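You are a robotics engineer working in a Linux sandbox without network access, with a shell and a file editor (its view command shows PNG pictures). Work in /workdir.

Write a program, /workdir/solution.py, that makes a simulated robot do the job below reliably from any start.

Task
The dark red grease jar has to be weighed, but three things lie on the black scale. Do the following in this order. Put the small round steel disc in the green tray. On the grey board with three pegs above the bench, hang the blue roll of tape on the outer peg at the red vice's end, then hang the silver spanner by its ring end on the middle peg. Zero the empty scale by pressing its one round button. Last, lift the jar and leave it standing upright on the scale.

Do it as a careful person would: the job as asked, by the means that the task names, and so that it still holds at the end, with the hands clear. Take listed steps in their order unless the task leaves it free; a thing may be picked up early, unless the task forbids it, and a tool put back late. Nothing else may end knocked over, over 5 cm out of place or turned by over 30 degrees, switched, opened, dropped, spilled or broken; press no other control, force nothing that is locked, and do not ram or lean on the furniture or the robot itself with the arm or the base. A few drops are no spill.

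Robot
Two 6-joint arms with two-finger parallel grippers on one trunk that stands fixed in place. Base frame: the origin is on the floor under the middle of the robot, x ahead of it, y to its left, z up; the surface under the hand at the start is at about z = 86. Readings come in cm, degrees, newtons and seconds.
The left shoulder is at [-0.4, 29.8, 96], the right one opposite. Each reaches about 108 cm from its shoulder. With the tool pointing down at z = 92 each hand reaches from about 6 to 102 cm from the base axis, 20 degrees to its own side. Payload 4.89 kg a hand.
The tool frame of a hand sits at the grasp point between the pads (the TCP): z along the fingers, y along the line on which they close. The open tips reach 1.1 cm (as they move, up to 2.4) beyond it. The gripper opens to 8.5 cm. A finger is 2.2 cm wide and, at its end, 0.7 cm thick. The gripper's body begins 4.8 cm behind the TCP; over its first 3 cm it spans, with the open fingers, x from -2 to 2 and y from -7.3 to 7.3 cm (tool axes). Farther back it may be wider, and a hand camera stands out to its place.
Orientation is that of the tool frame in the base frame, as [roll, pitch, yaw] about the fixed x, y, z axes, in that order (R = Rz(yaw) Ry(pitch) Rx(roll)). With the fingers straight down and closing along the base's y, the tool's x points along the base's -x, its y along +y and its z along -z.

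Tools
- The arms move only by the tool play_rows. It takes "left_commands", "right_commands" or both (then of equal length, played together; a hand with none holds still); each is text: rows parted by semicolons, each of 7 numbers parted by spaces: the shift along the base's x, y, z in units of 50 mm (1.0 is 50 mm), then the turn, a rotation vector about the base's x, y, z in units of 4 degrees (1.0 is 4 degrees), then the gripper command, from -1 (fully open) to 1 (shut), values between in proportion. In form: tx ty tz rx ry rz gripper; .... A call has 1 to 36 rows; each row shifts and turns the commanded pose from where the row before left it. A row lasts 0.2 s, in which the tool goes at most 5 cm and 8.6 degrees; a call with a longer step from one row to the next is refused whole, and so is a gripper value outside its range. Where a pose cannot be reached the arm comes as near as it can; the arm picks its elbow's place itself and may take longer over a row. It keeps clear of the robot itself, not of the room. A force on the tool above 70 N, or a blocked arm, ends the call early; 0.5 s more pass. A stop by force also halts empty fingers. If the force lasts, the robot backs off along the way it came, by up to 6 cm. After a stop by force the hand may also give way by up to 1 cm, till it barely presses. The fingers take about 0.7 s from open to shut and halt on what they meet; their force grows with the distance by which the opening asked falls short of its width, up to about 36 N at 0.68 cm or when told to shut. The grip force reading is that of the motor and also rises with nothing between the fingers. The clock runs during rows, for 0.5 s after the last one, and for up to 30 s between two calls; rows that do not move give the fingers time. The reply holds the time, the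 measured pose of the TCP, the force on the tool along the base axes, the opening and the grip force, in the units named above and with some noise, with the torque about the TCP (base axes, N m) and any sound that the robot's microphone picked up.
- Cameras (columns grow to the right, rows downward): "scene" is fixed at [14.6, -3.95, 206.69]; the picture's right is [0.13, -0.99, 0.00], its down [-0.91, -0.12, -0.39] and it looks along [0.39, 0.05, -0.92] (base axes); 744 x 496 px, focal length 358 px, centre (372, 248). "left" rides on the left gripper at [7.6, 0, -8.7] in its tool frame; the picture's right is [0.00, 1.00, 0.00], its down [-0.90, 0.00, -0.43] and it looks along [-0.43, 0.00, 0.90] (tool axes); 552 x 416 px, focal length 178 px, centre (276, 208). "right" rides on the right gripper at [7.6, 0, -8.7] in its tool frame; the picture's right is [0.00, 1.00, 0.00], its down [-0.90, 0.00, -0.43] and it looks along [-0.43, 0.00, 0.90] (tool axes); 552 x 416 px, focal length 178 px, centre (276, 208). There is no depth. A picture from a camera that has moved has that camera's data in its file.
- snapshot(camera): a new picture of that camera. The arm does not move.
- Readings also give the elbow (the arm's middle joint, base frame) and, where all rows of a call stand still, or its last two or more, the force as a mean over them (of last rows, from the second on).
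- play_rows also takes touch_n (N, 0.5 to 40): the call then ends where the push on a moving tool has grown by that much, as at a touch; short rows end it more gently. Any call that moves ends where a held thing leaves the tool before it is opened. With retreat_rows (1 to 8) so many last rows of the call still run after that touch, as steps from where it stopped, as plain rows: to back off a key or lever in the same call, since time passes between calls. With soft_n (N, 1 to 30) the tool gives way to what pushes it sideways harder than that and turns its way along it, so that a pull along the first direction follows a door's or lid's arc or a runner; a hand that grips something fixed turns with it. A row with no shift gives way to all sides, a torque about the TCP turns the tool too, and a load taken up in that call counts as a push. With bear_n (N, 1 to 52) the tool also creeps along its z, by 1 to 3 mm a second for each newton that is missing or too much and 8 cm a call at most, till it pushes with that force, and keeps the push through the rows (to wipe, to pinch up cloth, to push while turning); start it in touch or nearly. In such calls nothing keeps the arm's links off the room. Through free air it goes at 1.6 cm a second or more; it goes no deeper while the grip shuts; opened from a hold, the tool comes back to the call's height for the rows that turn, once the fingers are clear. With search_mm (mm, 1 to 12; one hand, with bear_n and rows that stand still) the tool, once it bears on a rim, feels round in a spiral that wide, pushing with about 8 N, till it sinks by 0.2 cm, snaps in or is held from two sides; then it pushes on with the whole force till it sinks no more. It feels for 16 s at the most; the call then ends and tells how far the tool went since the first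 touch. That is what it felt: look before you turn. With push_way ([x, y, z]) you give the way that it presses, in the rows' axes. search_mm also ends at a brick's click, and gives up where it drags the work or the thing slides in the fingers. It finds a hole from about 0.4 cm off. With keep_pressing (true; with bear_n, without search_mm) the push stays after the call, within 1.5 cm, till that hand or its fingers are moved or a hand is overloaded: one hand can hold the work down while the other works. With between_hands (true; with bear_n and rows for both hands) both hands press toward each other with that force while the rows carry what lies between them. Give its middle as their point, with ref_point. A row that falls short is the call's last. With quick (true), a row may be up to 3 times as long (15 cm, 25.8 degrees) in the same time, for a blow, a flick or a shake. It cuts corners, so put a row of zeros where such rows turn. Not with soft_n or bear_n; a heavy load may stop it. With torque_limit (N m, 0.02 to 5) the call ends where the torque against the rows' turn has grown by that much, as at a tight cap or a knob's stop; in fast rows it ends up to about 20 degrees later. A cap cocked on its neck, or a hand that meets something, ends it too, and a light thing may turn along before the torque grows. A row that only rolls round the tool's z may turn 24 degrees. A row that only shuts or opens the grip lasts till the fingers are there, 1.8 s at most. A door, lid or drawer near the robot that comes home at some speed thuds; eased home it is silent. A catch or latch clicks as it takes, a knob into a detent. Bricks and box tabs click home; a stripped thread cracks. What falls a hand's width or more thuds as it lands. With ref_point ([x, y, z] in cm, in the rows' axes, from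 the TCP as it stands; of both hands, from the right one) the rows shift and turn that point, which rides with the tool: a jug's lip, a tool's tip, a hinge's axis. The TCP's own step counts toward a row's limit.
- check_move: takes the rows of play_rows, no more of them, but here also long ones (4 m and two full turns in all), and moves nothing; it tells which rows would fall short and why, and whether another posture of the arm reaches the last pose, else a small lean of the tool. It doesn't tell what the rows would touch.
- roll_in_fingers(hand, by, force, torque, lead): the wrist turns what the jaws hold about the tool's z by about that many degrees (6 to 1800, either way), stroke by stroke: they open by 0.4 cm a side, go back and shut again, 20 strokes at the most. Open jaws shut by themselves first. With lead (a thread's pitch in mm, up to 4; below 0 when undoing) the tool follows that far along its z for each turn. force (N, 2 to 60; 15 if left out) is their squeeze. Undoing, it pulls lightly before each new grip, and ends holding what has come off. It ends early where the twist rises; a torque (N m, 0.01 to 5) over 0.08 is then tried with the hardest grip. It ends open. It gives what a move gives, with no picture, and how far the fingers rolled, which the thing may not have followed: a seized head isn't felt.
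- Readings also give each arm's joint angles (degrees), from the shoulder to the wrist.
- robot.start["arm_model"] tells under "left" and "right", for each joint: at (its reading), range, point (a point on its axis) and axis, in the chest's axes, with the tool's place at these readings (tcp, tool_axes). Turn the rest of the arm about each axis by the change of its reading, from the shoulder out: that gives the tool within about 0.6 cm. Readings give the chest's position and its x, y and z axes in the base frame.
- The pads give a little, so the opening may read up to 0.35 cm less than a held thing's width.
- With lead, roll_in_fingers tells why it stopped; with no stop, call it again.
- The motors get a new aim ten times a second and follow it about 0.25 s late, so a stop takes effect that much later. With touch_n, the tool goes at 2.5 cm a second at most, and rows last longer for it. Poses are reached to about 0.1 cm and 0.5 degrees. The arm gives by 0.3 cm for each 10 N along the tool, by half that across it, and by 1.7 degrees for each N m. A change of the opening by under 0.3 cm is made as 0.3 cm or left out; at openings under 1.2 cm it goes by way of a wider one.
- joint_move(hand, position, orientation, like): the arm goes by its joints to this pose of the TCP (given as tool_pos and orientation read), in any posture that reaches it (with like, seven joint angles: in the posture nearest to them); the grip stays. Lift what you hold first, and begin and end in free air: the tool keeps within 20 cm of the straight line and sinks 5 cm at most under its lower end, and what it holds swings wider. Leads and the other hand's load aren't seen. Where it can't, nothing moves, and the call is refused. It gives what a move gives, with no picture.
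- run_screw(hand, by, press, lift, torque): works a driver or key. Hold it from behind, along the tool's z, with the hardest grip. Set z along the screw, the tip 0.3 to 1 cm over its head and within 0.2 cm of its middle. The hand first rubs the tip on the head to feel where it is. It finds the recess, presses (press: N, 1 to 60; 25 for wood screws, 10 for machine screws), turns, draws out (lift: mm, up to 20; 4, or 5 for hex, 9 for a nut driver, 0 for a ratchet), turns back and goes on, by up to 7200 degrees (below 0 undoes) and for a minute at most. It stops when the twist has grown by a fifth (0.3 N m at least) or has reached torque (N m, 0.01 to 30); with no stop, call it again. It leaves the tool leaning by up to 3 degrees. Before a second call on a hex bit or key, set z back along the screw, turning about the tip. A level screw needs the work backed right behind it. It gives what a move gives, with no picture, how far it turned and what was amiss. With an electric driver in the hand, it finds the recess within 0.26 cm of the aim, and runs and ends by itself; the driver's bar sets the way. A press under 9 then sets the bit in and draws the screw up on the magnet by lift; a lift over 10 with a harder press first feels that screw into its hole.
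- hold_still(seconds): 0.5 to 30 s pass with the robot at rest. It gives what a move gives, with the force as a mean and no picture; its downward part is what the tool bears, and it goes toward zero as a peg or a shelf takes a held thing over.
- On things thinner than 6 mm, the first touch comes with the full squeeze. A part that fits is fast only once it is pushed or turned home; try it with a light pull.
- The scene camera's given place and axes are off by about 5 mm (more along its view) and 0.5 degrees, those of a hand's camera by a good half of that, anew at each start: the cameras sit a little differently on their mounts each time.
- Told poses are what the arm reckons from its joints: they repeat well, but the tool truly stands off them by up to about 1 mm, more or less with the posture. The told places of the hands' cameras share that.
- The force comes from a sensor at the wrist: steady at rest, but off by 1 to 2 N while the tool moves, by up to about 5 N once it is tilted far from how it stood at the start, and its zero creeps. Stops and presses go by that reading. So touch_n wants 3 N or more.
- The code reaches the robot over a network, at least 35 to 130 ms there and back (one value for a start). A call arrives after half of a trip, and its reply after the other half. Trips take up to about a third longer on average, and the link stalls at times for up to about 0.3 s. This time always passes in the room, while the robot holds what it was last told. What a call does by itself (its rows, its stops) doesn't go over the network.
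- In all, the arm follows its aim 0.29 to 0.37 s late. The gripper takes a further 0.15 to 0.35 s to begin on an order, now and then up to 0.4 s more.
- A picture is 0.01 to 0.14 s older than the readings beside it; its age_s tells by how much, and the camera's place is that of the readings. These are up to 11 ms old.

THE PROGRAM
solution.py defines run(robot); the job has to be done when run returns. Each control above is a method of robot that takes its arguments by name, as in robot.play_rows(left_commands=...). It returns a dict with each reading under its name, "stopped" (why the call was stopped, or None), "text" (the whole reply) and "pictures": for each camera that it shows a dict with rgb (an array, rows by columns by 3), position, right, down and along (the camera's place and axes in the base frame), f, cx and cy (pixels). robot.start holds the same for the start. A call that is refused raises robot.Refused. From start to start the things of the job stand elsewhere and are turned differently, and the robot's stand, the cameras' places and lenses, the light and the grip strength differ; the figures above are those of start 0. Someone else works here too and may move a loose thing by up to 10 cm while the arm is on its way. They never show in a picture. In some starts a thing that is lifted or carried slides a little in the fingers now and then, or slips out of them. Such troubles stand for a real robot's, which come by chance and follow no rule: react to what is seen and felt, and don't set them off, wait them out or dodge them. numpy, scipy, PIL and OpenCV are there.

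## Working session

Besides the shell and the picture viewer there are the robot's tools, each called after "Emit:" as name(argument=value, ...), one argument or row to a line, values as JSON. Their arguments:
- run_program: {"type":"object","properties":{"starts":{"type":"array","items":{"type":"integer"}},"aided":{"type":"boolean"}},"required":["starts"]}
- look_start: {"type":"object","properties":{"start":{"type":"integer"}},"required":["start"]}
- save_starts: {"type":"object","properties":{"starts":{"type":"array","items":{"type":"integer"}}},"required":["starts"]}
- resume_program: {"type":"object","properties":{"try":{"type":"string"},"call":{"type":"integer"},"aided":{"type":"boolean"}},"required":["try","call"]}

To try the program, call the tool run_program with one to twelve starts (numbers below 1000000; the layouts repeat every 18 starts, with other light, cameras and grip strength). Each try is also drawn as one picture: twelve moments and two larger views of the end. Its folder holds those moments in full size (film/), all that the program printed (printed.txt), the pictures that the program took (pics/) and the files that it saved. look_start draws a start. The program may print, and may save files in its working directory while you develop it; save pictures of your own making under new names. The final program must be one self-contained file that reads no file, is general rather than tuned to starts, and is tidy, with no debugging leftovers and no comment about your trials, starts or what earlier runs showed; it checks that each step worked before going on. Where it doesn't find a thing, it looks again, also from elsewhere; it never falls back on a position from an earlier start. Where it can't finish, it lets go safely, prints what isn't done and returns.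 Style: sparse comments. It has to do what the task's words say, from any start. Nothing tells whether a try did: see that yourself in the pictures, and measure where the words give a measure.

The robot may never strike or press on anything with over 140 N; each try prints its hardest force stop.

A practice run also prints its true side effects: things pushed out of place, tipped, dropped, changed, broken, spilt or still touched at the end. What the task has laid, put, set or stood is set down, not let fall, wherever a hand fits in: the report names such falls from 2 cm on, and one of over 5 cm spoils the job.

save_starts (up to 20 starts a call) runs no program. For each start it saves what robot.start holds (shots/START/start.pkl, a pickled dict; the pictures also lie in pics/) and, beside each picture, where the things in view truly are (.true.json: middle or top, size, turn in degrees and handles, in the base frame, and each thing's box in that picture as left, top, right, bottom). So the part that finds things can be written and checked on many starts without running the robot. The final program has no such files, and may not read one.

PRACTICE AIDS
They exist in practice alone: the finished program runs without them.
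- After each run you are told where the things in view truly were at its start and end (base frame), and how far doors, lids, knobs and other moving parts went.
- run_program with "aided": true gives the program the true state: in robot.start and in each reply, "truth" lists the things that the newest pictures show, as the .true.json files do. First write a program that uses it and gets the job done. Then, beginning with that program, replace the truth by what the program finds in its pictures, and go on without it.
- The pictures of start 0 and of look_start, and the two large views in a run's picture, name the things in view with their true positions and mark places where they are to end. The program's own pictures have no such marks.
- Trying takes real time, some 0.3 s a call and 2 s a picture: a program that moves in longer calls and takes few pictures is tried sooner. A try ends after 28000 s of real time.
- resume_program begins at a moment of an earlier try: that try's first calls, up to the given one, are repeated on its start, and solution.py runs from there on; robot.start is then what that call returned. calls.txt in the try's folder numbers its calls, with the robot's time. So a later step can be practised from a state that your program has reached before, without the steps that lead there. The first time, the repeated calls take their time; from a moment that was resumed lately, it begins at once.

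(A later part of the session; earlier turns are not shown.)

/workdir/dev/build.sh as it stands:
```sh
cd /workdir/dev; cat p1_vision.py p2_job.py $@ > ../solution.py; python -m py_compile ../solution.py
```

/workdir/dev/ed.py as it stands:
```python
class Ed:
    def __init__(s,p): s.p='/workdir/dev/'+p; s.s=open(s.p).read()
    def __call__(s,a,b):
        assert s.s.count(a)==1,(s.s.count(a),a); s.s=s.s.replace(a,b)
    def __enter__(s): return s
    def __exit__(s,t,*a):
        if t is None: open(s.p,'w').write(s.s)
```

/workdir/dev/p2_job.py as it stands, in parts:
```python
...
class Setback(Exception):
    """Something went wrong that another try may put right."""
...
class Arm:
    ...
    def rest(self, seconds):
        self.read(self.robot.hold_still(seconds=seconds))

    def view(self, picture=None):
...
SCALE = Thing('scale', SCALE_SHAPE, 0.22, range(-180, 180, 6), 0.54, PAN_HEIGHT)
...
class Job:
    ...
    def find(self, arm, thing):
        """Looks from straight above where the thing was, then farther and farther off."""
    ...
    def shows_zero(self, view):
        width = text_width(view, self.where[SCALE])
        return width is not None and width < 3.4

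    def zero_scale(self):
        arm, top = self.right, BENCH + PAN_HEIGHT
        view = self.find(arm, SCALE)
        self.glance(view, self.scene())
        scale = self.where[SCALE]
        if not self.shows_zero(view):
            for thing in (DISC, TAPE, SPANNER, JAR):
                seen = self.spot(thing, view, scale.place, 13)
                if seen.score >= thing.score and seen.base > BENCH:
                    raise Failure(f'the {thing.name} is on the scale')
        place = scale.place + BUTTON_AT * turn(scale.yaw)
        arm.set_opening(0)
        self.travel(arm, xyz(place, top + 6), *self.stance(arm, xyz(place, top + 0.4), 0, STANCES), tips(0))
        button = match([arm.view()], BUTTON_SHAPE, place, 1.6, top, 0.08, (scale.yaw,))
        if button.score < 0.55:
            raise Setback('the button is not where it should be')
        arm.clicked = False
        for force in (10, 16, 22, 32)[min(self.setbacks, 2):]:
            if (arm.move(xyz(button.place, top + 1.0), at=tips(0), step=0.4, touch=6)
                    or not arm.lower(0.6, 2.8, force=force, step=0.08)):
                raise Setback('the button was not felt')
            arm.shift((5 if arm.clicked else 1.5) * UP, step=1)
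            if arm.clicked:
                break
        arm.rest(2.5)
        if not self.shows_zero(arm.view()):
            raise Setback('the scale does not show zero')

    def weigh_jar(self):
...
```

View /tmp/a.png

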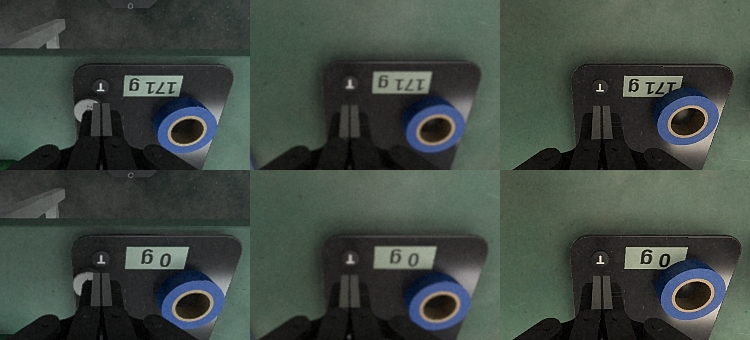

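```bash
cd /workdir/dev; python - <<'E'
from ed import Ed
with Ed('p2_job.py') as rep:
    rep("for force in (10, 16, 22, 32)[min(self.setbacks, 2):]:", "for force in (10, 16, 22, 32):")
    rep("""            if arm.clicked:
                break
        arm.rest(2.5)
""", """            if arm.clicked:
                break
        else:
            raise Setback('the button did not click')
        arm.rest(2.5)
""")
E
cd ..; sh dev/build.sh; wc -l solution.py; grep -n -i "truth\|open(\|pickle\|log(\|debug\|start [0-9]\|sleep" solution.py | grep -v "np.log"; grep -n "print(" solution.py; sed -n '/def zero_scale/,$p' solution.py; md5sum solution.py
```

```text
1111 solution.py
898:                print(f'Trying again: {setback}.')
957:            print(f'At the peg {slip}.')
1105:        print(f'Giving up: {error}. Not done: {"; ".join(name for name, _ in steps)}.')
1111:        print('Done.')
    def zero_scale(self):
        arm, top = self.right, BENCH + PAN_HEIGHT
        view = self.find(arm, SCALE)
        self.glance(view, self.scene())
        scale = self.where[SCALE]
        if not self.shows_zero(view):
            for thing in (DISC, TAPE, SPANNER, JAR):
                seen = self.spot(thing, view, scale.place, 13)
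                if seen.score >= thing.score and seen.base > BENCH:
                    raise Failure(f'the {thing.name} is on the scale')
        place = scale.place + BUTTON_AT * turn(scale.yaw)
        arm.set_opening(0)
        self.travel(arm, xyz(place, top + 6), *self.stance(arm, xyz(place, top + 0.4), 0, STANCES), tips(0))
        button = match([arm.view()], BUTTON_SHAPE, place, 1.6, top, 0.08, (scale.yaw,))
        if button.score < 0.55:
            raise Setback('the button is not where it should be')
        arm.clicked = False
        for force in (10, 16, 22, 32):
            if (arm.move(xyz(button.place, top + 1.0), at=tips(0), step=0.4, touch=6)
                    or not arm.lower(0.6, 2.8, force=force, step=0.08)):
                raise Setback('the button was not felt')
            arm.shift((5 if arm.clicked else 1.5) * UP, step=1)
            if arm.clicked:
                break
        else:
            raise Setback('the button did not click')
        arm.rest(2.5)
        if not self.shows_zero(arm.view()):
            raise Setback('the scale does not show zero')

    def weigh_jar(self):
        def spare(arm):
            return min(arm.spare_reach(xyz(self.where[thing].place, BENCH + 24), tool_axes(0, 0))
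                       for thing in (JAR, SCALE))

        self.glance(self.scene())
        arm, other = self.right, self.left
        if spare(self.right) < min(4, spare(self.left)):
            arm, other = other, arm
        if other.position[2] < BENCH + 45:
            other.park()
        self.pick(arm, JAR)
        arm.shift(3.6 * UP, step=1)
        scale, top = self.where[SCALE], BENCH + PAN_HEIGHT
        seen = self.spot(SCALE, arm.view(), scale.place, 12, [scale.yaw + 5 * k for k in range(-6, 7)])
        if seen.score >= SCALE.score and abs(seen.place - scale.place) > 1.5:
            scale = seen
            self.note(SCALE, seen)
        place = scale.place + PAN_MIDDLE * turn(scale.yaw)
        cap = xyz(place, top + JAR.grip.height)
        stance = self.stance(arm, cap, JAR.grip.width, [(arm.spin, 0), (0, 0)], (JAR, SCALE))
        self.travel(arm, cap + 1.8 * UP, *stance, tips(JAR.grip.width))
        self.set_down(arm, place, top)
        view = self.find(arm, JAR)
        if abs(self.where[JAR].place - place) > 2.5 or self.shows_zero(view):
            raise Setback('the jar does not stand on the pan')

    def withdraw(self):
        for arm in self.arms:
            if arm.lift > 45:
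                self.leave_board(arm)
            if arm.position[2] < BENCH + 45 or arm.lift > 45:
                arm.park()


def run(robot):
    job = Job(robot)
    steps = [('put the disc in the tray', job.store_disc),
             ('hang the tape on the outer peg', lambda: job.hang(TAPE)),
             ('hang the spanner on the middle peg', lambda: job.hang(SPANNER)),
             ('zero the scale', job.zero_scale),
             ('stand the jar on the scale', job.weigh_jar)]
    try:
        job.survey()
        while steps:
            job.persist(steps[0][1])
            del steps[0]
    except (Failure, Setback, robot.Refused) as error:
        print(f'Giving up: {error}. Not done: {"; ".join(name for name, _ in steps)}.')
        with contextlib.suppress(Setback, robot.Refused):
            job.recover(error)
    with contextlib.suppress(Setback, robot.Refused):
        job.withdraw()
    if not steps:
        print('Done.')
b1507ab19ac614fe3ad445c98ecb2efa  solution.py
```

Emit:
run_program(
  starts=[100,101,102,103,104,105,106,107,108,109],
)

```text
start 100: the program ran to its end; ended at 310 s after 192 calls; force stops 0; side effects: none; picture: runs/024_start100/film.png
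truly, at the start (base frame, cm): steel setting disc middle [41.1, -14.8, 88.3], turned 57.0 degrees; green pass tray middle [86.4, -20.6, 87.5], turned 0.0 degrees; insulating tape middle [42.7, -6.8, 88.7], turned -60.0 degrees; right peg top [98.0, -12.0, 132.3], turned -90.0 degrees; spanner middle [53.4, -10.0, 88.2], turned -90.0 degrees; middle peg top [98.0, 4.0, 132.3], turned -90.0 degrees; parts scale tare button middle [38.5, -15.5, 87.9], slid to -0.0 (shut 0.0, open 0.2); grease jar middle [45.2, 32.9, 93.5], turned -68.0 degrees; parts scale pan top [48.9, -10.0, 87.8], turned -90.0 degrees
truly, at the end (base frame, cm): steel setting disc middle [85.2, -20.6, 86.9], turned 56.0 degrees; green pass tray middle [86.4, -20.6, 87.5], turned 0.0 degrees; insulating tape middle [97.4, -12.0, 130.6], turned 91.0 degrees; right peg top [98.0, -12.0, 132.3], turned -90.0 degrees; spanner middle [96.3, 4.0, 124.1], turned 156.0 degrees; middle peg top [98.0, 4.0, 132.3], turned -90.0 degrees; parts scale tare button middle [38.5, -15.5, 87.9], slid to -0.0 (shut 0.0, open 0.2); grease jar middle [48.6, -9.9, 95.3], turned -68.0 degrees
truly, parts that move: parts scale tare button slides from 0 (shut) to 2 (open) mm: -0 at the start, -0 to 1.6 on the way, -0 at the end; gauge plunger slides from 0 (shut) to 40 (open) mm: -0 at the start, -0 to -0 on the way, -0 at the end; hand valve lever turns from -20 (shut) to 20 (open) degrees: -20 at the start, -20 to -20 on the way, -20 at the end; throttle knob turns from -90 (shut) to 90 (open) degrees: 90 at the start, 90 to 90 on the way, 90 at the end; test cylinder rod slides from 0 (shut) to 60 (open) mm: 0 at the start, 0 to 0 on the way, 0 at the end; vice jaw slides from 0 (shut) to 80 (open) mm: -0 at the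 start, -0 to -0 on the way, -0 at the end; vice screw bar turns from 0 (shut) to 200 (open) degrees: -0 at the start, -0 to -0 on the way, -0 at the end
Trying again: the disc has moved.
Done.

start 101: the program ran to its end; ended at 288 s after 181 calls; force stops 0; side effects: none; picture: runs/024_start101/film.png
truly, at the start (base frame, cm): steel setting disc middle [45.4, -13.4, 88.3], turned -73.0 degrees; green pass tray middle [84.2, -8.7, 87.5], turned 12.0 degrees; insulating tape middle [46.4, -4.0, 88.7], turned -7.0 degrees; right peg top [93.0, -12.0, 132.3], turned -90.0 degrees; spanner middle [57.8, -10.0, 88.2], turned -90.0 degrees; middle peg top [93.0, 4.0, 132.3], turned -90.0 degrees; parts scale tare button middle [42.9, -15.5, 87.9], slid to -0.0 (shut 0.0, open 0.2); grease jar middle [37.1, 8.0, 93.5], turned 8.0 degrees; parts scale pan top [53.3, -10.0, 87.8], turned -90.0 degrees
truly, at the end (base frame, cm): steel setting disc middle [84.0, -8.7, 86.9], turned -94.0 degrees; green pass tray middle [84.2, -8.7, 87.5], turned 12.0 degrees; insulating tape middle [92.4, -12.0, 130.6], turned 93.0 degrees; right peg top [93.0, -12.0, 132.3], turned -90.0 degrees; spanner middle [91.6, 4.0, 124.1], turned 161.0 degrees; middle peg top [93.0, 4.0, 132.3], turned -90.0 degrees; parts scale tare button middle [42.9, -15.5, 87.9], slid to -0.0 (shut 0.0, open 0.2); grease jar middle [53.1, -10.2, 95.3], turned 8.0 degrees; parts scale pan top [53.3, -10.0, 87.8], turned -90.0 degrees
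truly, parts that move: parts scale tare button slides from 0 (shut) to 2 (open) mm: -0 at the start, -0 to 1.6 on the way, -0 at the end; gauge plunger slides from 0 (shut) to 40 (open) mm: -0 at the start, -0 to -0 on the way, -0 at the end; hand valve lever turns from -20 (shut) to 20 (open) degrees: -20 at the start, -20 to -20 on the way, -20 at the end; throttle knob turns from -90 (shut) to 90 (open) degrees: 90 at the start, 90 to 90 on the way, 90 at the end; test cylinder rod slides from 0 (shut) to 60 (open) mm: 0 at the start, 0 to 0 on the way, 0 at the end; red air valve lever turns from 90 (shut) to 0 (open) degrees: 0 at the start, 0 to 0 on the way, 0 at the end; vice jaw slides from 0 (shut) to 80 (open) mm: -0 at the start, -0 to -0 on the way, -0 at the end; vice screw bar turns from 0 (shut) to 200 (open) degrees: -0 at the start, -0 to -0 on the way, -0 at the end
Done.

start 102: the program ran to its end; ended at 292 s after 181 calls; force stops 0; side effects: none; picture: runs/024_start102/film.png
truly, at the start (base frame, cm): steel setting disc middle [30.5, -16.8, 88.3], turned -14.0 degrees; green pass tray middle [45.4, -32.9, 87.5], turned -90.0 degrees; insulating tape middle [32.3, -6.2, 88.7], turned -96.0 degrees; right peg top [98.0, -12.0, 132.3], turned -90.0 degrees; spanner middle [45.2, -9.7, 88.2], turned -99.0 degrees; middle peg top [98.0, 4.0, 132.3], turned -90.0 degrees; parts scale tare button middle [27.8, -15.5, 87.9], slid to -0.0 (shut 0.0, open 0.2); grease jar middle [31.8, 18.5, 93.5], turned 86.0 degrees; parts scale pan top [38.2, -10.0, 87.8], turned -90.0 degrees; blue rag middle [59.9, -34.4, 86.3], its own corners [[54.0, -29.5, 86.1], [53.9, -30.0, 86.3], [54.1, -30.1, 86.5], [54.4, -29.6, 86.6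]], 27% lying open; parts scale middle [36.4, -10.0, 86.9], turned -90.0 degrees; gauge plunger middle [75.0, 1.0, 98.5], slid to -0.0 (shut 0.0, open 4.0)
truly, at the end (base frame, cm): steel setting disc middle [45.5, -32.5, 86.9], turned -45.0 degrees; green pass tray middle [45.4, -32.9, 87.5], turned -90.0 degrees; insulating tape middle [97.5, -12.0, 130.6], turned 89.0 degrees; right peg top [98.0, -12.0, 132.3], turned -90.0 degrees; spanner middle [96.3, 4.1, 124.1], turned 158.0 degrees; middle peg top [98.0, 4.0, 132.3], turned -90.0 degrees; parts scale tare button middle [27.8, -15.5, 87.9], slid to -0.0 (shut 0.0, open 0.2); grease jar middle [38.1, -9.7, 95.3], turned 85.0 degrees; parts scale pan top [38.2, -10.0, 87.8], turned -90.0 degrees
truly, parts that move: parts scale tare button slides from 0 (shut) to 2 (open) mm: -0 at the start, -0 to 1.3 on the way, -0 at the end; gauge plunger slides from 0 (shut) to 40 (open) mm: -0 at the start, -0 to -0 on the way, -0 at the end; hand valve lever turns from -20 (shut) to 20 (open) degrees: -20 at the start, -20 to -20 on the way, -20 at the end; throttle knob turns from -90 (shut) to 90 (open) degrees: 90 at the start, 90 to 90 on the way, 90 at the end; test cylinder rod slides from 0 (shut) to 60 (open) mm: 0 at the start, 0 to 0 on the way, 0 at the end; red air valve lever turns from 90 (shut) to 0 (open) degrees: 0 at the start, 0 to 0 on the way, 0 at the end; vice jaw slides from 0 (shut) to 80 (open) mm: -0 at the start, -0 to -0 on the way, -0 at the end; vice screw bar turns from 0 (shut) to 200 (open) degrees: -0 at the start, -0 to -0 on the way, -0 at the end
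Done.

start 103: the program ran to its end; ended at 279 s after 178 calls; force stops 0; side effects: none; picture: runs/024_start103/film.png
truly, at the start (base frame, cm): steel setting disc middle [43.5, -20.6, 88.3], turned 71.0 degrees; green pass tray middle [70.6, -16.4, 87.5], turned 159.0 degrees; insulating tape middle [41.8, -9.8, 88.7], turned 173.0 degrees; right peg top [93.0, -17.0, 132.3], turned -90.0 degrees; spanner middle [52.9, -13.4, 88.2], turned 110.0 degrees; middle peg top [93.0, -1.0, 132.3], turned -90.0 degrees; parts scale tare button middle [37.2, -20.5, 87.9], slid to -0.0 (shut 0.0, open 0.2); grease jar middle [44.2, 17.3, 93.5], turned -2.0 degrees; parts scale pan top [47.6, -15.0, 87.8], turned -90.0 degrees
truly, at the end (base frame, cm): steel setting disc middle [70.9, -16.7, 86.9], turned 112.0 degrees; green pass tray middle [70.6, -16.4, 87.5], turned 159.0 degrees; insulating tape middle [92.6, -17.0, 130.6], turned -86.0 degrees; right peg top [93.0, -17.0, 132.3], turned -90.0 degrees; spanner middle [91.6, -1.0, 124.1], turned 165.0 degrees; middle peg top [93.0, -1.0, 132.3], turned -90.0 degrees; parts scale tare button middle [37.2, -20.5, 87.9], slid to -0.0 (shut 0.0, open 0.2); grease jar middle [47.4, -15.1, 95.3], turned -2.0 degrees; parts scale pan top [47.6, -15.0, 87.8], turned -90.0 degrees
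truly, parts that move: parts scale tare button slides from 0 (shut) to 2 (open) mm: -0 at the start, -0 to 1.4 on the way, -0 at the end; gauge plunger slides from 0 (shut) to 40 (open) mm: -0 at the start, -0 to -0 on the way, -0 at the end; hand valve lever turns from -20 (shut) to 20 (open) degrees: -20 at the start, -20 to -20 on the way, -20 at the end; throttle knob turns from -90 (shut) to 90 (open) degrees: 90 at the start, 90 to 90 on the way, 90 at the end; test cylinder rod slides from 0 (shut) to 60 (open) mm: 0 at the start, 0 to 0 on the way, 0 at the end; red air valve lever turns from 90 (shut) to 0 (open) degrees: 0 at the start, 0 to 0 on the way, 0 at the end; vice jaw slides from 0 (shut) to 80 (open) mm: -0 at the start, -0 to -0 on the way, -0 at the end; vice screw bar turns from 0 (shut) to 200 (open) degrees: -0 at the start, -0 to -0 on the way, -0 at the end
Done.

start 104: the program ran to its end; ended at 321 s after 210 calls; force stops 0; side effects: none; picture: runs/024_start104/film.png
truly, at the start (base frame, cm): steel setting disc middle [49.3, -13.5, 88.3], turned -91.0 degrees; green pass tray middle [91.8, -17.8, 87.5], turned 180.0 degrees; insulating tape middle [48.5, -6.0, 88.7], turned 99.0 degrees; right peg top [98.0, -12.0, 132.3], turned -90.0 degrees; spanner middle [56.6, -11.8, 88.2], turned 98.0 degrees; middle peg top [98.0, 4.0, 132.3], turned -90.0 degrees; parts scale tare button middle [39.9, -15.5, 87.9], slid to -0.0 (shut 0.0, open 0.2); grease jar middle [36.4, 15.2, 93.5], turned 33.0 degrees; parts scale pan top [50.3, -10.0, 87.8], turned -90.0 degrees
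truly, at the end (base frame, cm): steel setting disc middle [90.9, -17.3, 86.9], turned -45.0 degrees; green pass tray middle [91.8, -17.8, 87.5], turned 180.0 degrees; insulating tape middle [97.6, -12.1, 130.6], turned -91.0 degrees; right peg top [98.0, -12.0, 132.3], turned -90.0 degrees; spanner middle [96.0, 3.8, 124.1], turned -127.0 degrees; middle peg top [98.0, 4.0, 132.3], turned -90.0 degrees; parts scale tare button middle [39.9, -15.5, 87.9], slid to -0.0 (shut 0.0, open 0.2); grease jar middle [50.0, -9.6, 95.3], turned 33.0 degrees; parts scale pan top [50.3, -10.0, 87.8], turned -90.0 degrees
truly, parts that move: parts scale tare button slides from 0 (shut) to 2 (open) mm: -0 at the start, -0 to 1.6 on the way, -0 at the end; gauge plunger slides from 0 (shut) to 40 (open) mm: -0 at the start, -0 to -0 on the way, -0 at the end; hand valve lever turns from -20 (shut) to 20 (open) degrees: -20 at the start, -20 to -20 on the way, -20 at the end; throttle knob turns from -90 (shut) to 90 (open) degrees: 90 at the start, 90 to 90 on the way, 90 at the end; test cylinder rod slides from 0 (shut) to 60 (open) mm: 0 at the start, 0 to 0 on the way, 0 at the end; vice jaw slides from 0 (shut) to 80 (open) mm: -0 at the start, -0 to -0 on the way, -0 at the end; vice screw bar turns from 0 (shut) to 200 (open) degrees: -0 at the start, -0 to -0 on the way, -0 at the end
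Trying again: the disc slipped out of the fingers.
Trying again: the disc slipped out of the fingers.
Done.

start 105: the program ran to its end; ended at 285 s after 181 calls; force stops 0; side effects: none; picture: runs/024_start105/film.png
truly, at the start (base frame, cm): steel setting disc middle [48.7, -17.0, 88.3], turned 13.0 degrees; green pass tray middle [92.2, -7.6, 87.5], turned 165.0 degrees; insulating tape middle [43.8, -6.2, 88.7], turned -85.0 degrees; right peg top [93.0, -12.0, 132.3], turned -90.0 degrees; spanner middle [53.9, -10.0, 88.2], turned -90.0 degrees; middle peg top [93.0, 4.0, 132.3], turned -90.0 degrees; parts scale tare button middle [39.0, -15.5, 87.9], slid to -0.0 (shut 0.0, open 0.2); grease jar middle [47.8, 19.1, 93.5], turned 176.0 degrees; parts scale pan top [49.4, -10.0, 87.8], turned -90.0 degrees
truly, at the end (base frame, cm): steel setting disc middle [91.3, -7.4, 86.9], turned 14.0 degrees; green pass tray middle [92.2, -7.6, 87.5], turned 165.0 degrees; insulating tape middle [92.5, -12.0, 130.6], turned 90.0 degrees; right peg top [93.0, -12.0, 132.3], turned -90.0 degrees; spanner middle [91.8, 4.1, 124.1], turned 151.0 degrees; middle peg top [93.0, 4.0, 132.3], turned -90.0 degrees; parts scale tare button middle [39.0, -15.5, 87.9], slid to -0.0 (shut 0.0, open 0.2); grease jar middle [48.9, -9.7, 95.3], turned 175.0 degrees; parts scale pan top [49.4, -10.0, 87.8], turned -90.0 degrees
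truly, parts that move: parts scale tare button slides from 0 (shut) to 2 (open) mm: -0 at the start, -0 to 1.6 on the way, -0 at the end; gauge plunger slides from 0 (shut) to 40 (open) mm: -0 at the start, -0 to -0 on the way, -0 at the end; hand valve lever turns from -20 (shut) to 20 (open) degrees: -20 at the start, -20 to -20 on the way, -20 at the end; throttle knob turns from -90 (shut) to 90 (open) degrees: 90 at the start, 90 to 90 on the way, 90 at the end; test cylinder rod slides from 0 (shut) to 60 (open) mm: 0 at the start, 0 to 0 on the way, 0 at the end; vice jaw slides from 0 (shut) to 80 (open) mm: -0 at the start, -0 to -0 on the way, -0 at the end; vice screw bar turns from 0 (shut) to 200 (open) degrees: -0 at the start, -0 to -0 on the way, -0 at the end
Done.

start 106: the program ran to its end; ended at 297 s after 196 calls; force stops 0; side effects: none; picture: runs/024_start106/film.png
truly, at the start (base frame, cm): steel setting disc middle [33.1, -16.5, 88.3], turned 127.0 degrees; green pass tray middle [75.2, -21.9, 87.5], turned 30.0 degrees; insulating tape middle [35.0, -6.1, 88.7], turned 156.0 degrees; right peg top [93.0, -17.0, 132.3], turned -90.0 degrees; spanner middle [44.3, -11.7, 88.2], turned -90.0 degrees; middle peg top [93.0, -1.0, 132.3], turned -90.0 degrees; parts scale tare button middle [29.4, -17.2, 87.9], slid to -0.0 (shut 0.0, open 0.2); grease jar middle [34.0, 16.8, 93.5], turned -91.0 degrees; parts scale pan top [39.8, -11.7, 87.8], turned -90.0 degrees
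truly, at the end (base frame, cm): steel setting disc middle [75.0, -21.8, 86.9], turned 114.0 degrees; green pass tray middle [75.2, -21.9, 87.5], turned 30.0 degrees; insulating tape middle [92.6, -17.0, 130.6], turned -90.0 degrees; right peg top [93.0, -17.0, 132.3], turned -90.0 degrees; spanner middle [91.8, -1.2, 124.1], turned -130.0 degrees; middle peg top [93.0, -1.0, 132.3], turned -90.0 degrees; parts scale tare button middle [29.4, -17.2, 87.9], slid to -0.0 (shut 0.0, open 0.2); grease jar middle [39.6, -11.4, 95.3], turned -90.0 degrees; parts scale pan top [39.8, -11.7, 87.8], turned -90.0 degrees
truly, parts that move: parts scale tare button slides from 0 (shut) to 2 (open) mm: -0 at the start, -0 to 1.3 on the way, -0 at the end; gauge plunger slides from 0 (shut) to 40 (open) mm: -0 at the start, -0 to -0 on the way, -0 at the end; hand valve lever turns from -20 (shut) to 20 (open) degrees: -20 at the start, -20 to -20 on the way, -20 at the end; throttle knob turns from -90 (shut) to 90 (open) degrees: 90 at the start, 90 to 90 on the way, 90 at the end; test cylinder rod slides from 0 (shut) to 60 (open) mm: 0 at the start, 0 to 0 on the way, 0 at the end; vice jaw slides from 0 (shut) to 80 (open) mm: -0 at the start, -0 to -0 on the way, -0 at the end; vice screw bar turns from 0 (shut) to 200 (open) degrees: -0 at the start, -0 to -0 on the way, -0 at the end
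Trying again: the disc slipped out of the fingers.
Done.

start 107: the program ran to its end; ended at 274 s after 178 calls; force stops 0; side effects: none; picture: runs/024_start107/film.png
truly, at the start (base frame, cm): steel setting disc middle [36.4, -14.0, 88.3], turned -90.0 degrees; green pass tray middle [76.6, -14.8, 87.5], turned 10.0 degrees; insulating tape middle [36.3, -7.3, 88.7], turned -174.0 degrees; right peg top [98.0, -12.0, 132.3], turned -90.0 degrees; spanner middle [46.9, -10.9, 88.2], turned -83.0 degrees; middle peg top [98.0, 4.0, 132.3], turned -90.0 degrees; parts scale tare button middle [29.5, -15.5, 87.9], slid to -0.0 (shut 0.0, open 0.2); grease jar middle [43.7, 15.0, 93.5], turned 75.0 degrees; parts scale pan top [39.9, -10.0, 87.8], turned -90.0 degrees
truly, at the end (base frame, cm): steel setting disc middle [76.3, -14.7, 86.9], turned -59.0 degrees; green pass tray middle [76.6, -14.8, 87.5], turned 10.0 degrees; insulating tape middle [97.6, -12.0, 130.6], turned 41.0 degrees; right peg top [98.0, -12.0, 132.3], turned -90.0 degrees; spanner middle [96.4, 3.8, 124.1], turned -130.0 degrees; middle peg top [98.0, 4.0, 132.3], turned -90.0 degrees; parts scale tare button middle [29.5, -15.5, 87.9], slid to -0.0 (shut 0.0, open 0.2); grease jar middle [39.8, -10.1, 95.3], turned 76.0 degrees; parts scale pan top [39.9, -10.0, 87.8], turned -90.0 degrees
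truly, parts that move: parts scale tare button slides from 0 (shut) to 2 (open) mm: -0 at the start, -0 to 1.4 on the way, -0 at the end; gauge plunger slides from 0 (shut) to 40 (open) mm: -0 at the start, -0 to -0 on the way, -0 at the end; hand valve lever turns from -20 (shut) to 20 (open) degrees: -20 at the start, -20 to -20 on the way, -20 at the end; throttle knob turns from -90 (shut) to 90 (open) degrees: 90 at the start, 90 to 90 on the way, 90 at the end; test cylinder rod slides from 0 (shut) to 60 (open) mm: 0 at the start, 0 to 0 on the way, 0 at the end; vice jaw slides from 0 (shut) to 80 (open) mm: -0 at the start, -0 to -0 on the way, -0 at the end; vice screw bar turns from 0 (shut) to 200 (open) degrees: -0 at the start, -0 to -0 on the way, -0 at the end
Done.

start 108: the program ran to its end; ended at 307 s after 205 calls; force stops 0; side effects: none; picture: runs/024_start108/film.png
truly, at the start (base frame, cm): steel setting disc middle [30.3, -12.7, 88.3], turned -120.0 degrees; green pass tray middle [72.7, -18.7, 87.5], turned -151.0 degrees; insulating tape middle [29.1, -4.2, 88.7], turned 166.0 degrees; right peg top [93.0, -12.0, 132.3], turned -90.0 degrees; spanner middle [40.4, -9.2, 88.2], turned -108.0 degrees; middle peg top [93.0, 4.0, 132.3], turned -90.0 degrees; parts scale tare button middle [26.1, -15.5, 87.9], slid to -0.0 (shut 0.0, open 0.2); grease jar middle [24.5, 13.9, 93.5], turned -13.0 degrees; parts scale pan top [36.5, -10.0, 87.8], turned -90.0 degrees
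truly, at the end (base frame, cm): steel setting disc middle [72.7, -18.6, 86.9], turned -104.0 degrees; green pass tray middle [72.7, -18.7, 87.5], turned -151.0 degrees; insulating tape middle [92.5, -12.0, 130.6], turned -90.0 degrees; right peg top [93.0, -12.0, 132.3], turned -90.0 degrees; spanner middle [91.5, 4.0, 124.1], turned 173.0 degrees; middle peg top [93.0, 4.0, 132.3], turned -90.0 degrees; parts scale tare button middle [26.1, -15.5, 87.9], slid to -0.0 (shut 0.0, open 0.2); grease jar middle [36.1, -9.8, 95.3], turned -11.0 degrees; parts scale pan top [36.5, -10.0, 87.8], turned -90.0 degrees
truly, parts that move: parts scale tare button slides from 0 (shut) to 2 (open) mm: -0 at the start, -0 to 1.6 on the way, -0 at the end; gauge plunger slides from 0 (shut) to 40 (open) mm: -0 at the start, -0 to -0 on the way, -0 at the end; hand valve lever turns from -20 (shut) to 20 (open) degrees: -20 at the start, -20 to -20 on the way, -20 at the end; throttle knob turns from -90 (shut) to 90 (open) degrees: 90 at the start, 90 to 90 on the way, 90 at the end; test cylinder rod slides from 0 (shut) to 60 (open) mm: 0 at the start, 0 to 0 on the way, 0 at the end; vice jaw slides from 0 (shut) to 80 (open) mm: -0 at the start, -0 to -0 on the way, -0 at the end; vice screw bar turns from 0 (shut) to 200 (open) degrees: -0 at the start, -0 to -0 on the way, -0 at the end
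Trying again: the tape has moved.
Trying again: the jar slipped out of the fingers.
Done.

start 109: the program ran to its end; ended at 375 s after 216 calls; force stops 0; side effects: none; picture: runs/024_start109/film.png
truly, at the start (base frame, cm): steel setting disc middle [39.5, -7.2, 88.3], turned 180.0 degrees; green pass tray middle [64.6, -18.9, 87.5], turned 165.0 degrees; insulating tape middle [41.3, -0.5, 88.7], turned -90.0 degrees; right peg top [98.0, -12.0, 132.3], turned -90.0 degrees; spanner middle [51.3, -3.0, 88.2], turned -79.0 degrees; middle peg top [98.0, 4.0, 132.3], turned -90.0 degrees; parts scale tare button middle [34.4, -10.0, 87.9], slid to -0.0 (shut 0.0, open 0.2); grease jar middle [44.5, 17.6, 93.5], turned 152.0 degrees; parts scale pan top [44.8, -4.5, 87.8], turned -90.0 degrees
truly, at the end (base frame, cm): steel setting disc middle [64.7, -19.2, 86.9], turned 64.0 degrees; green pass tray middle [64.6, -18.9, 87.5], turned 165.0 degrees; insulating tape middle [97.3, -12.1, 130.6], turned 91.0 degrees; right peg top [98.0, -12.0, 132.3], turned -90.0 degrees; spanner middle [95.9, 4.0, 124.1], turned 180.0 degrees; middle peg top [98.0, 4.0, 132.3], turned -90.0 degrees; parts scale tare button middle [34.4, -10.0, 87.9], slid to -0.0 (shut 0.0, open 0.2); grease jar middle [44.6, -4.6, 95.3], turned 152.0 degrees; parts scale pan top [44.8, -4.5, 87.8], turned -90.0 degrees
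truly, parts that move: parts scale tare button slides from 0 (shut) to 2 (open) mm: -0 at the start, -0 to 1.6 on the way, -0 at the end; gauge plunger slides from 0 (shut) to 40 (open) mm: -0 at the start, -0 to -0 on the way, -0 at the end; throttle knob turns from -90 (shut) to 90 (open) degrees: 90 at the start, 90 to 90 on the way, 90 at the end; test cylinder rod slides from 0 (shut) to 60 (open) mm: 0 at the start, 0 to 0 on the way, 0 at the end; vice jaw slides from 0 (shut) to 80 (open) mm: -0 at the start, -0 to -0 on the way, -0 at the end; vice screw bar turns from 0 (shut) to 200 (open) degrees: -0 at the start, -0 to -0 on the way, -0 at the end; hand valve lever turns from -20 (shut) to 20 (open) degrees: -20 at the start, -20 to -20 on the way, -20 at the end
Trying again: the scale does not show zero.
Trying again: the scale does not show zero.
Trying again: the scale does not show zero.
Done.
```

```bash
cd /workdir; cp solution.py dev/final_v1.py; ls runs/024_start109/pics/*.png | tail -22 | xargs -n1 basename | tr '\n' ' '; python - <<'E'
import glob
from PIL import Image, ImageDraw
fs=sorted(glob.glob('runs/024_start109/pics/*_right.png'))[-17:-5]
out=Image.new('RGB',(330*4,250*3))
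for i,f in enumerate(fs):
    im=Image.open(f).convert('RGB').crop((130,70,460,320)); ImageDraw.Draw(im).text((3,3),f.split('/')[-1],fill='yellow'); out.paste(im,(330*(i%4),250*(i//4)))
out.save('/tmp/a.png')
E
```

```text
170_scene.png 174_right.png 180_right.png 185_right.png 186_scene.png 189_right.png 195_right.png 199_right.png 200_scene.png 203_right.png 209_right.png 213_right.png 214_scene.png 217_right.png 223_right.png 224_scene.png 227_right.png 228_scene.png 232_right.png 234_right.png 238_right.png 247_right.png 
```

View /tmp/a.png

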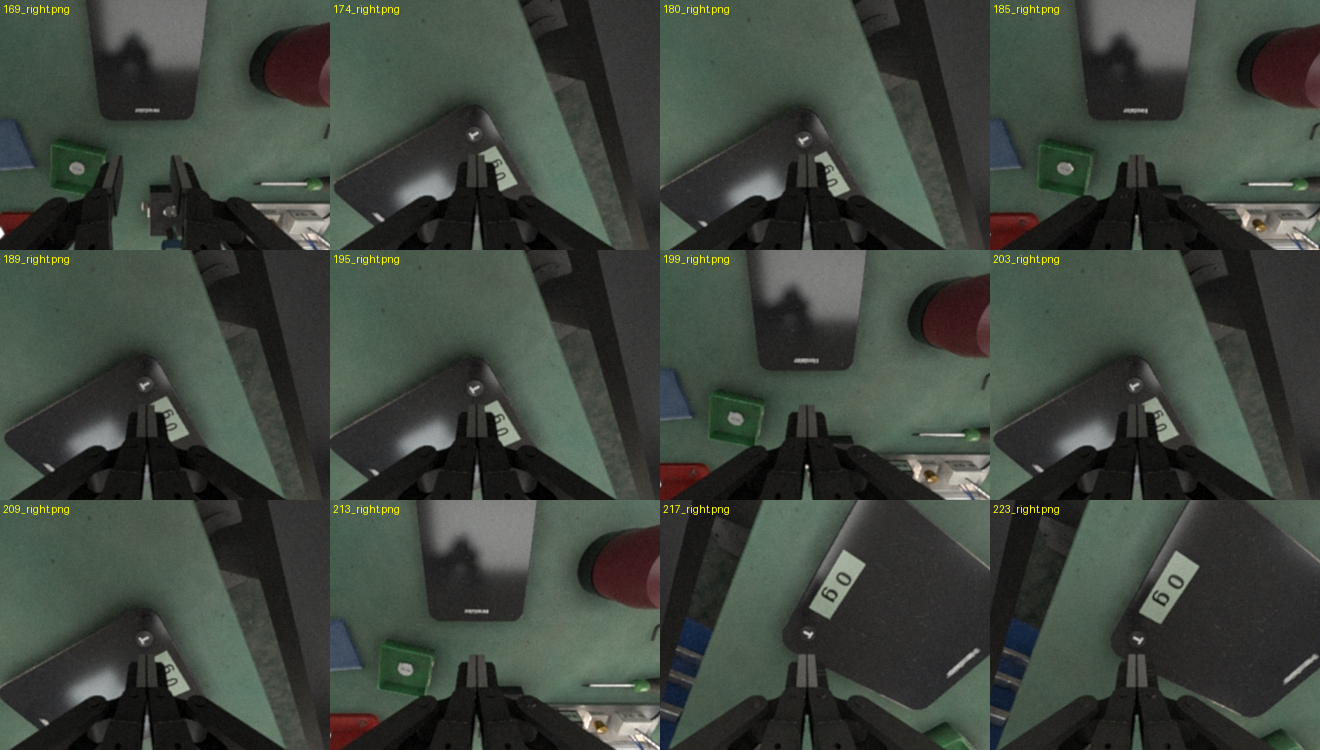

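```bash
cd /workdir/dev; python - <<'E'
from ed import Ed
with Ed('p2_job.py') as rep:
    rep("""        if not self.shows_zero(arm.view()):
            raise Setback('the scale does not show zero')
""", """        if not (self.shows_zero(arm.view()) or self.shows_zero(self.find(arm, SCALE))):
            raise Setback('the scale does not show zero')
""")
E
cd ..; sh dev/build.sh; diff dev/final_v1.py solution.py; md5sum solution.py
```

```text
1054c1054
<         if not self.shows_zero(arm.view()):
---
>         if not (self.shows_zero(arm.view()) or self.shows_zero(self.find(arm, SCALE))):
fcedfbcdc89972b8e79b7d2956c6fcd9  solution.py
```

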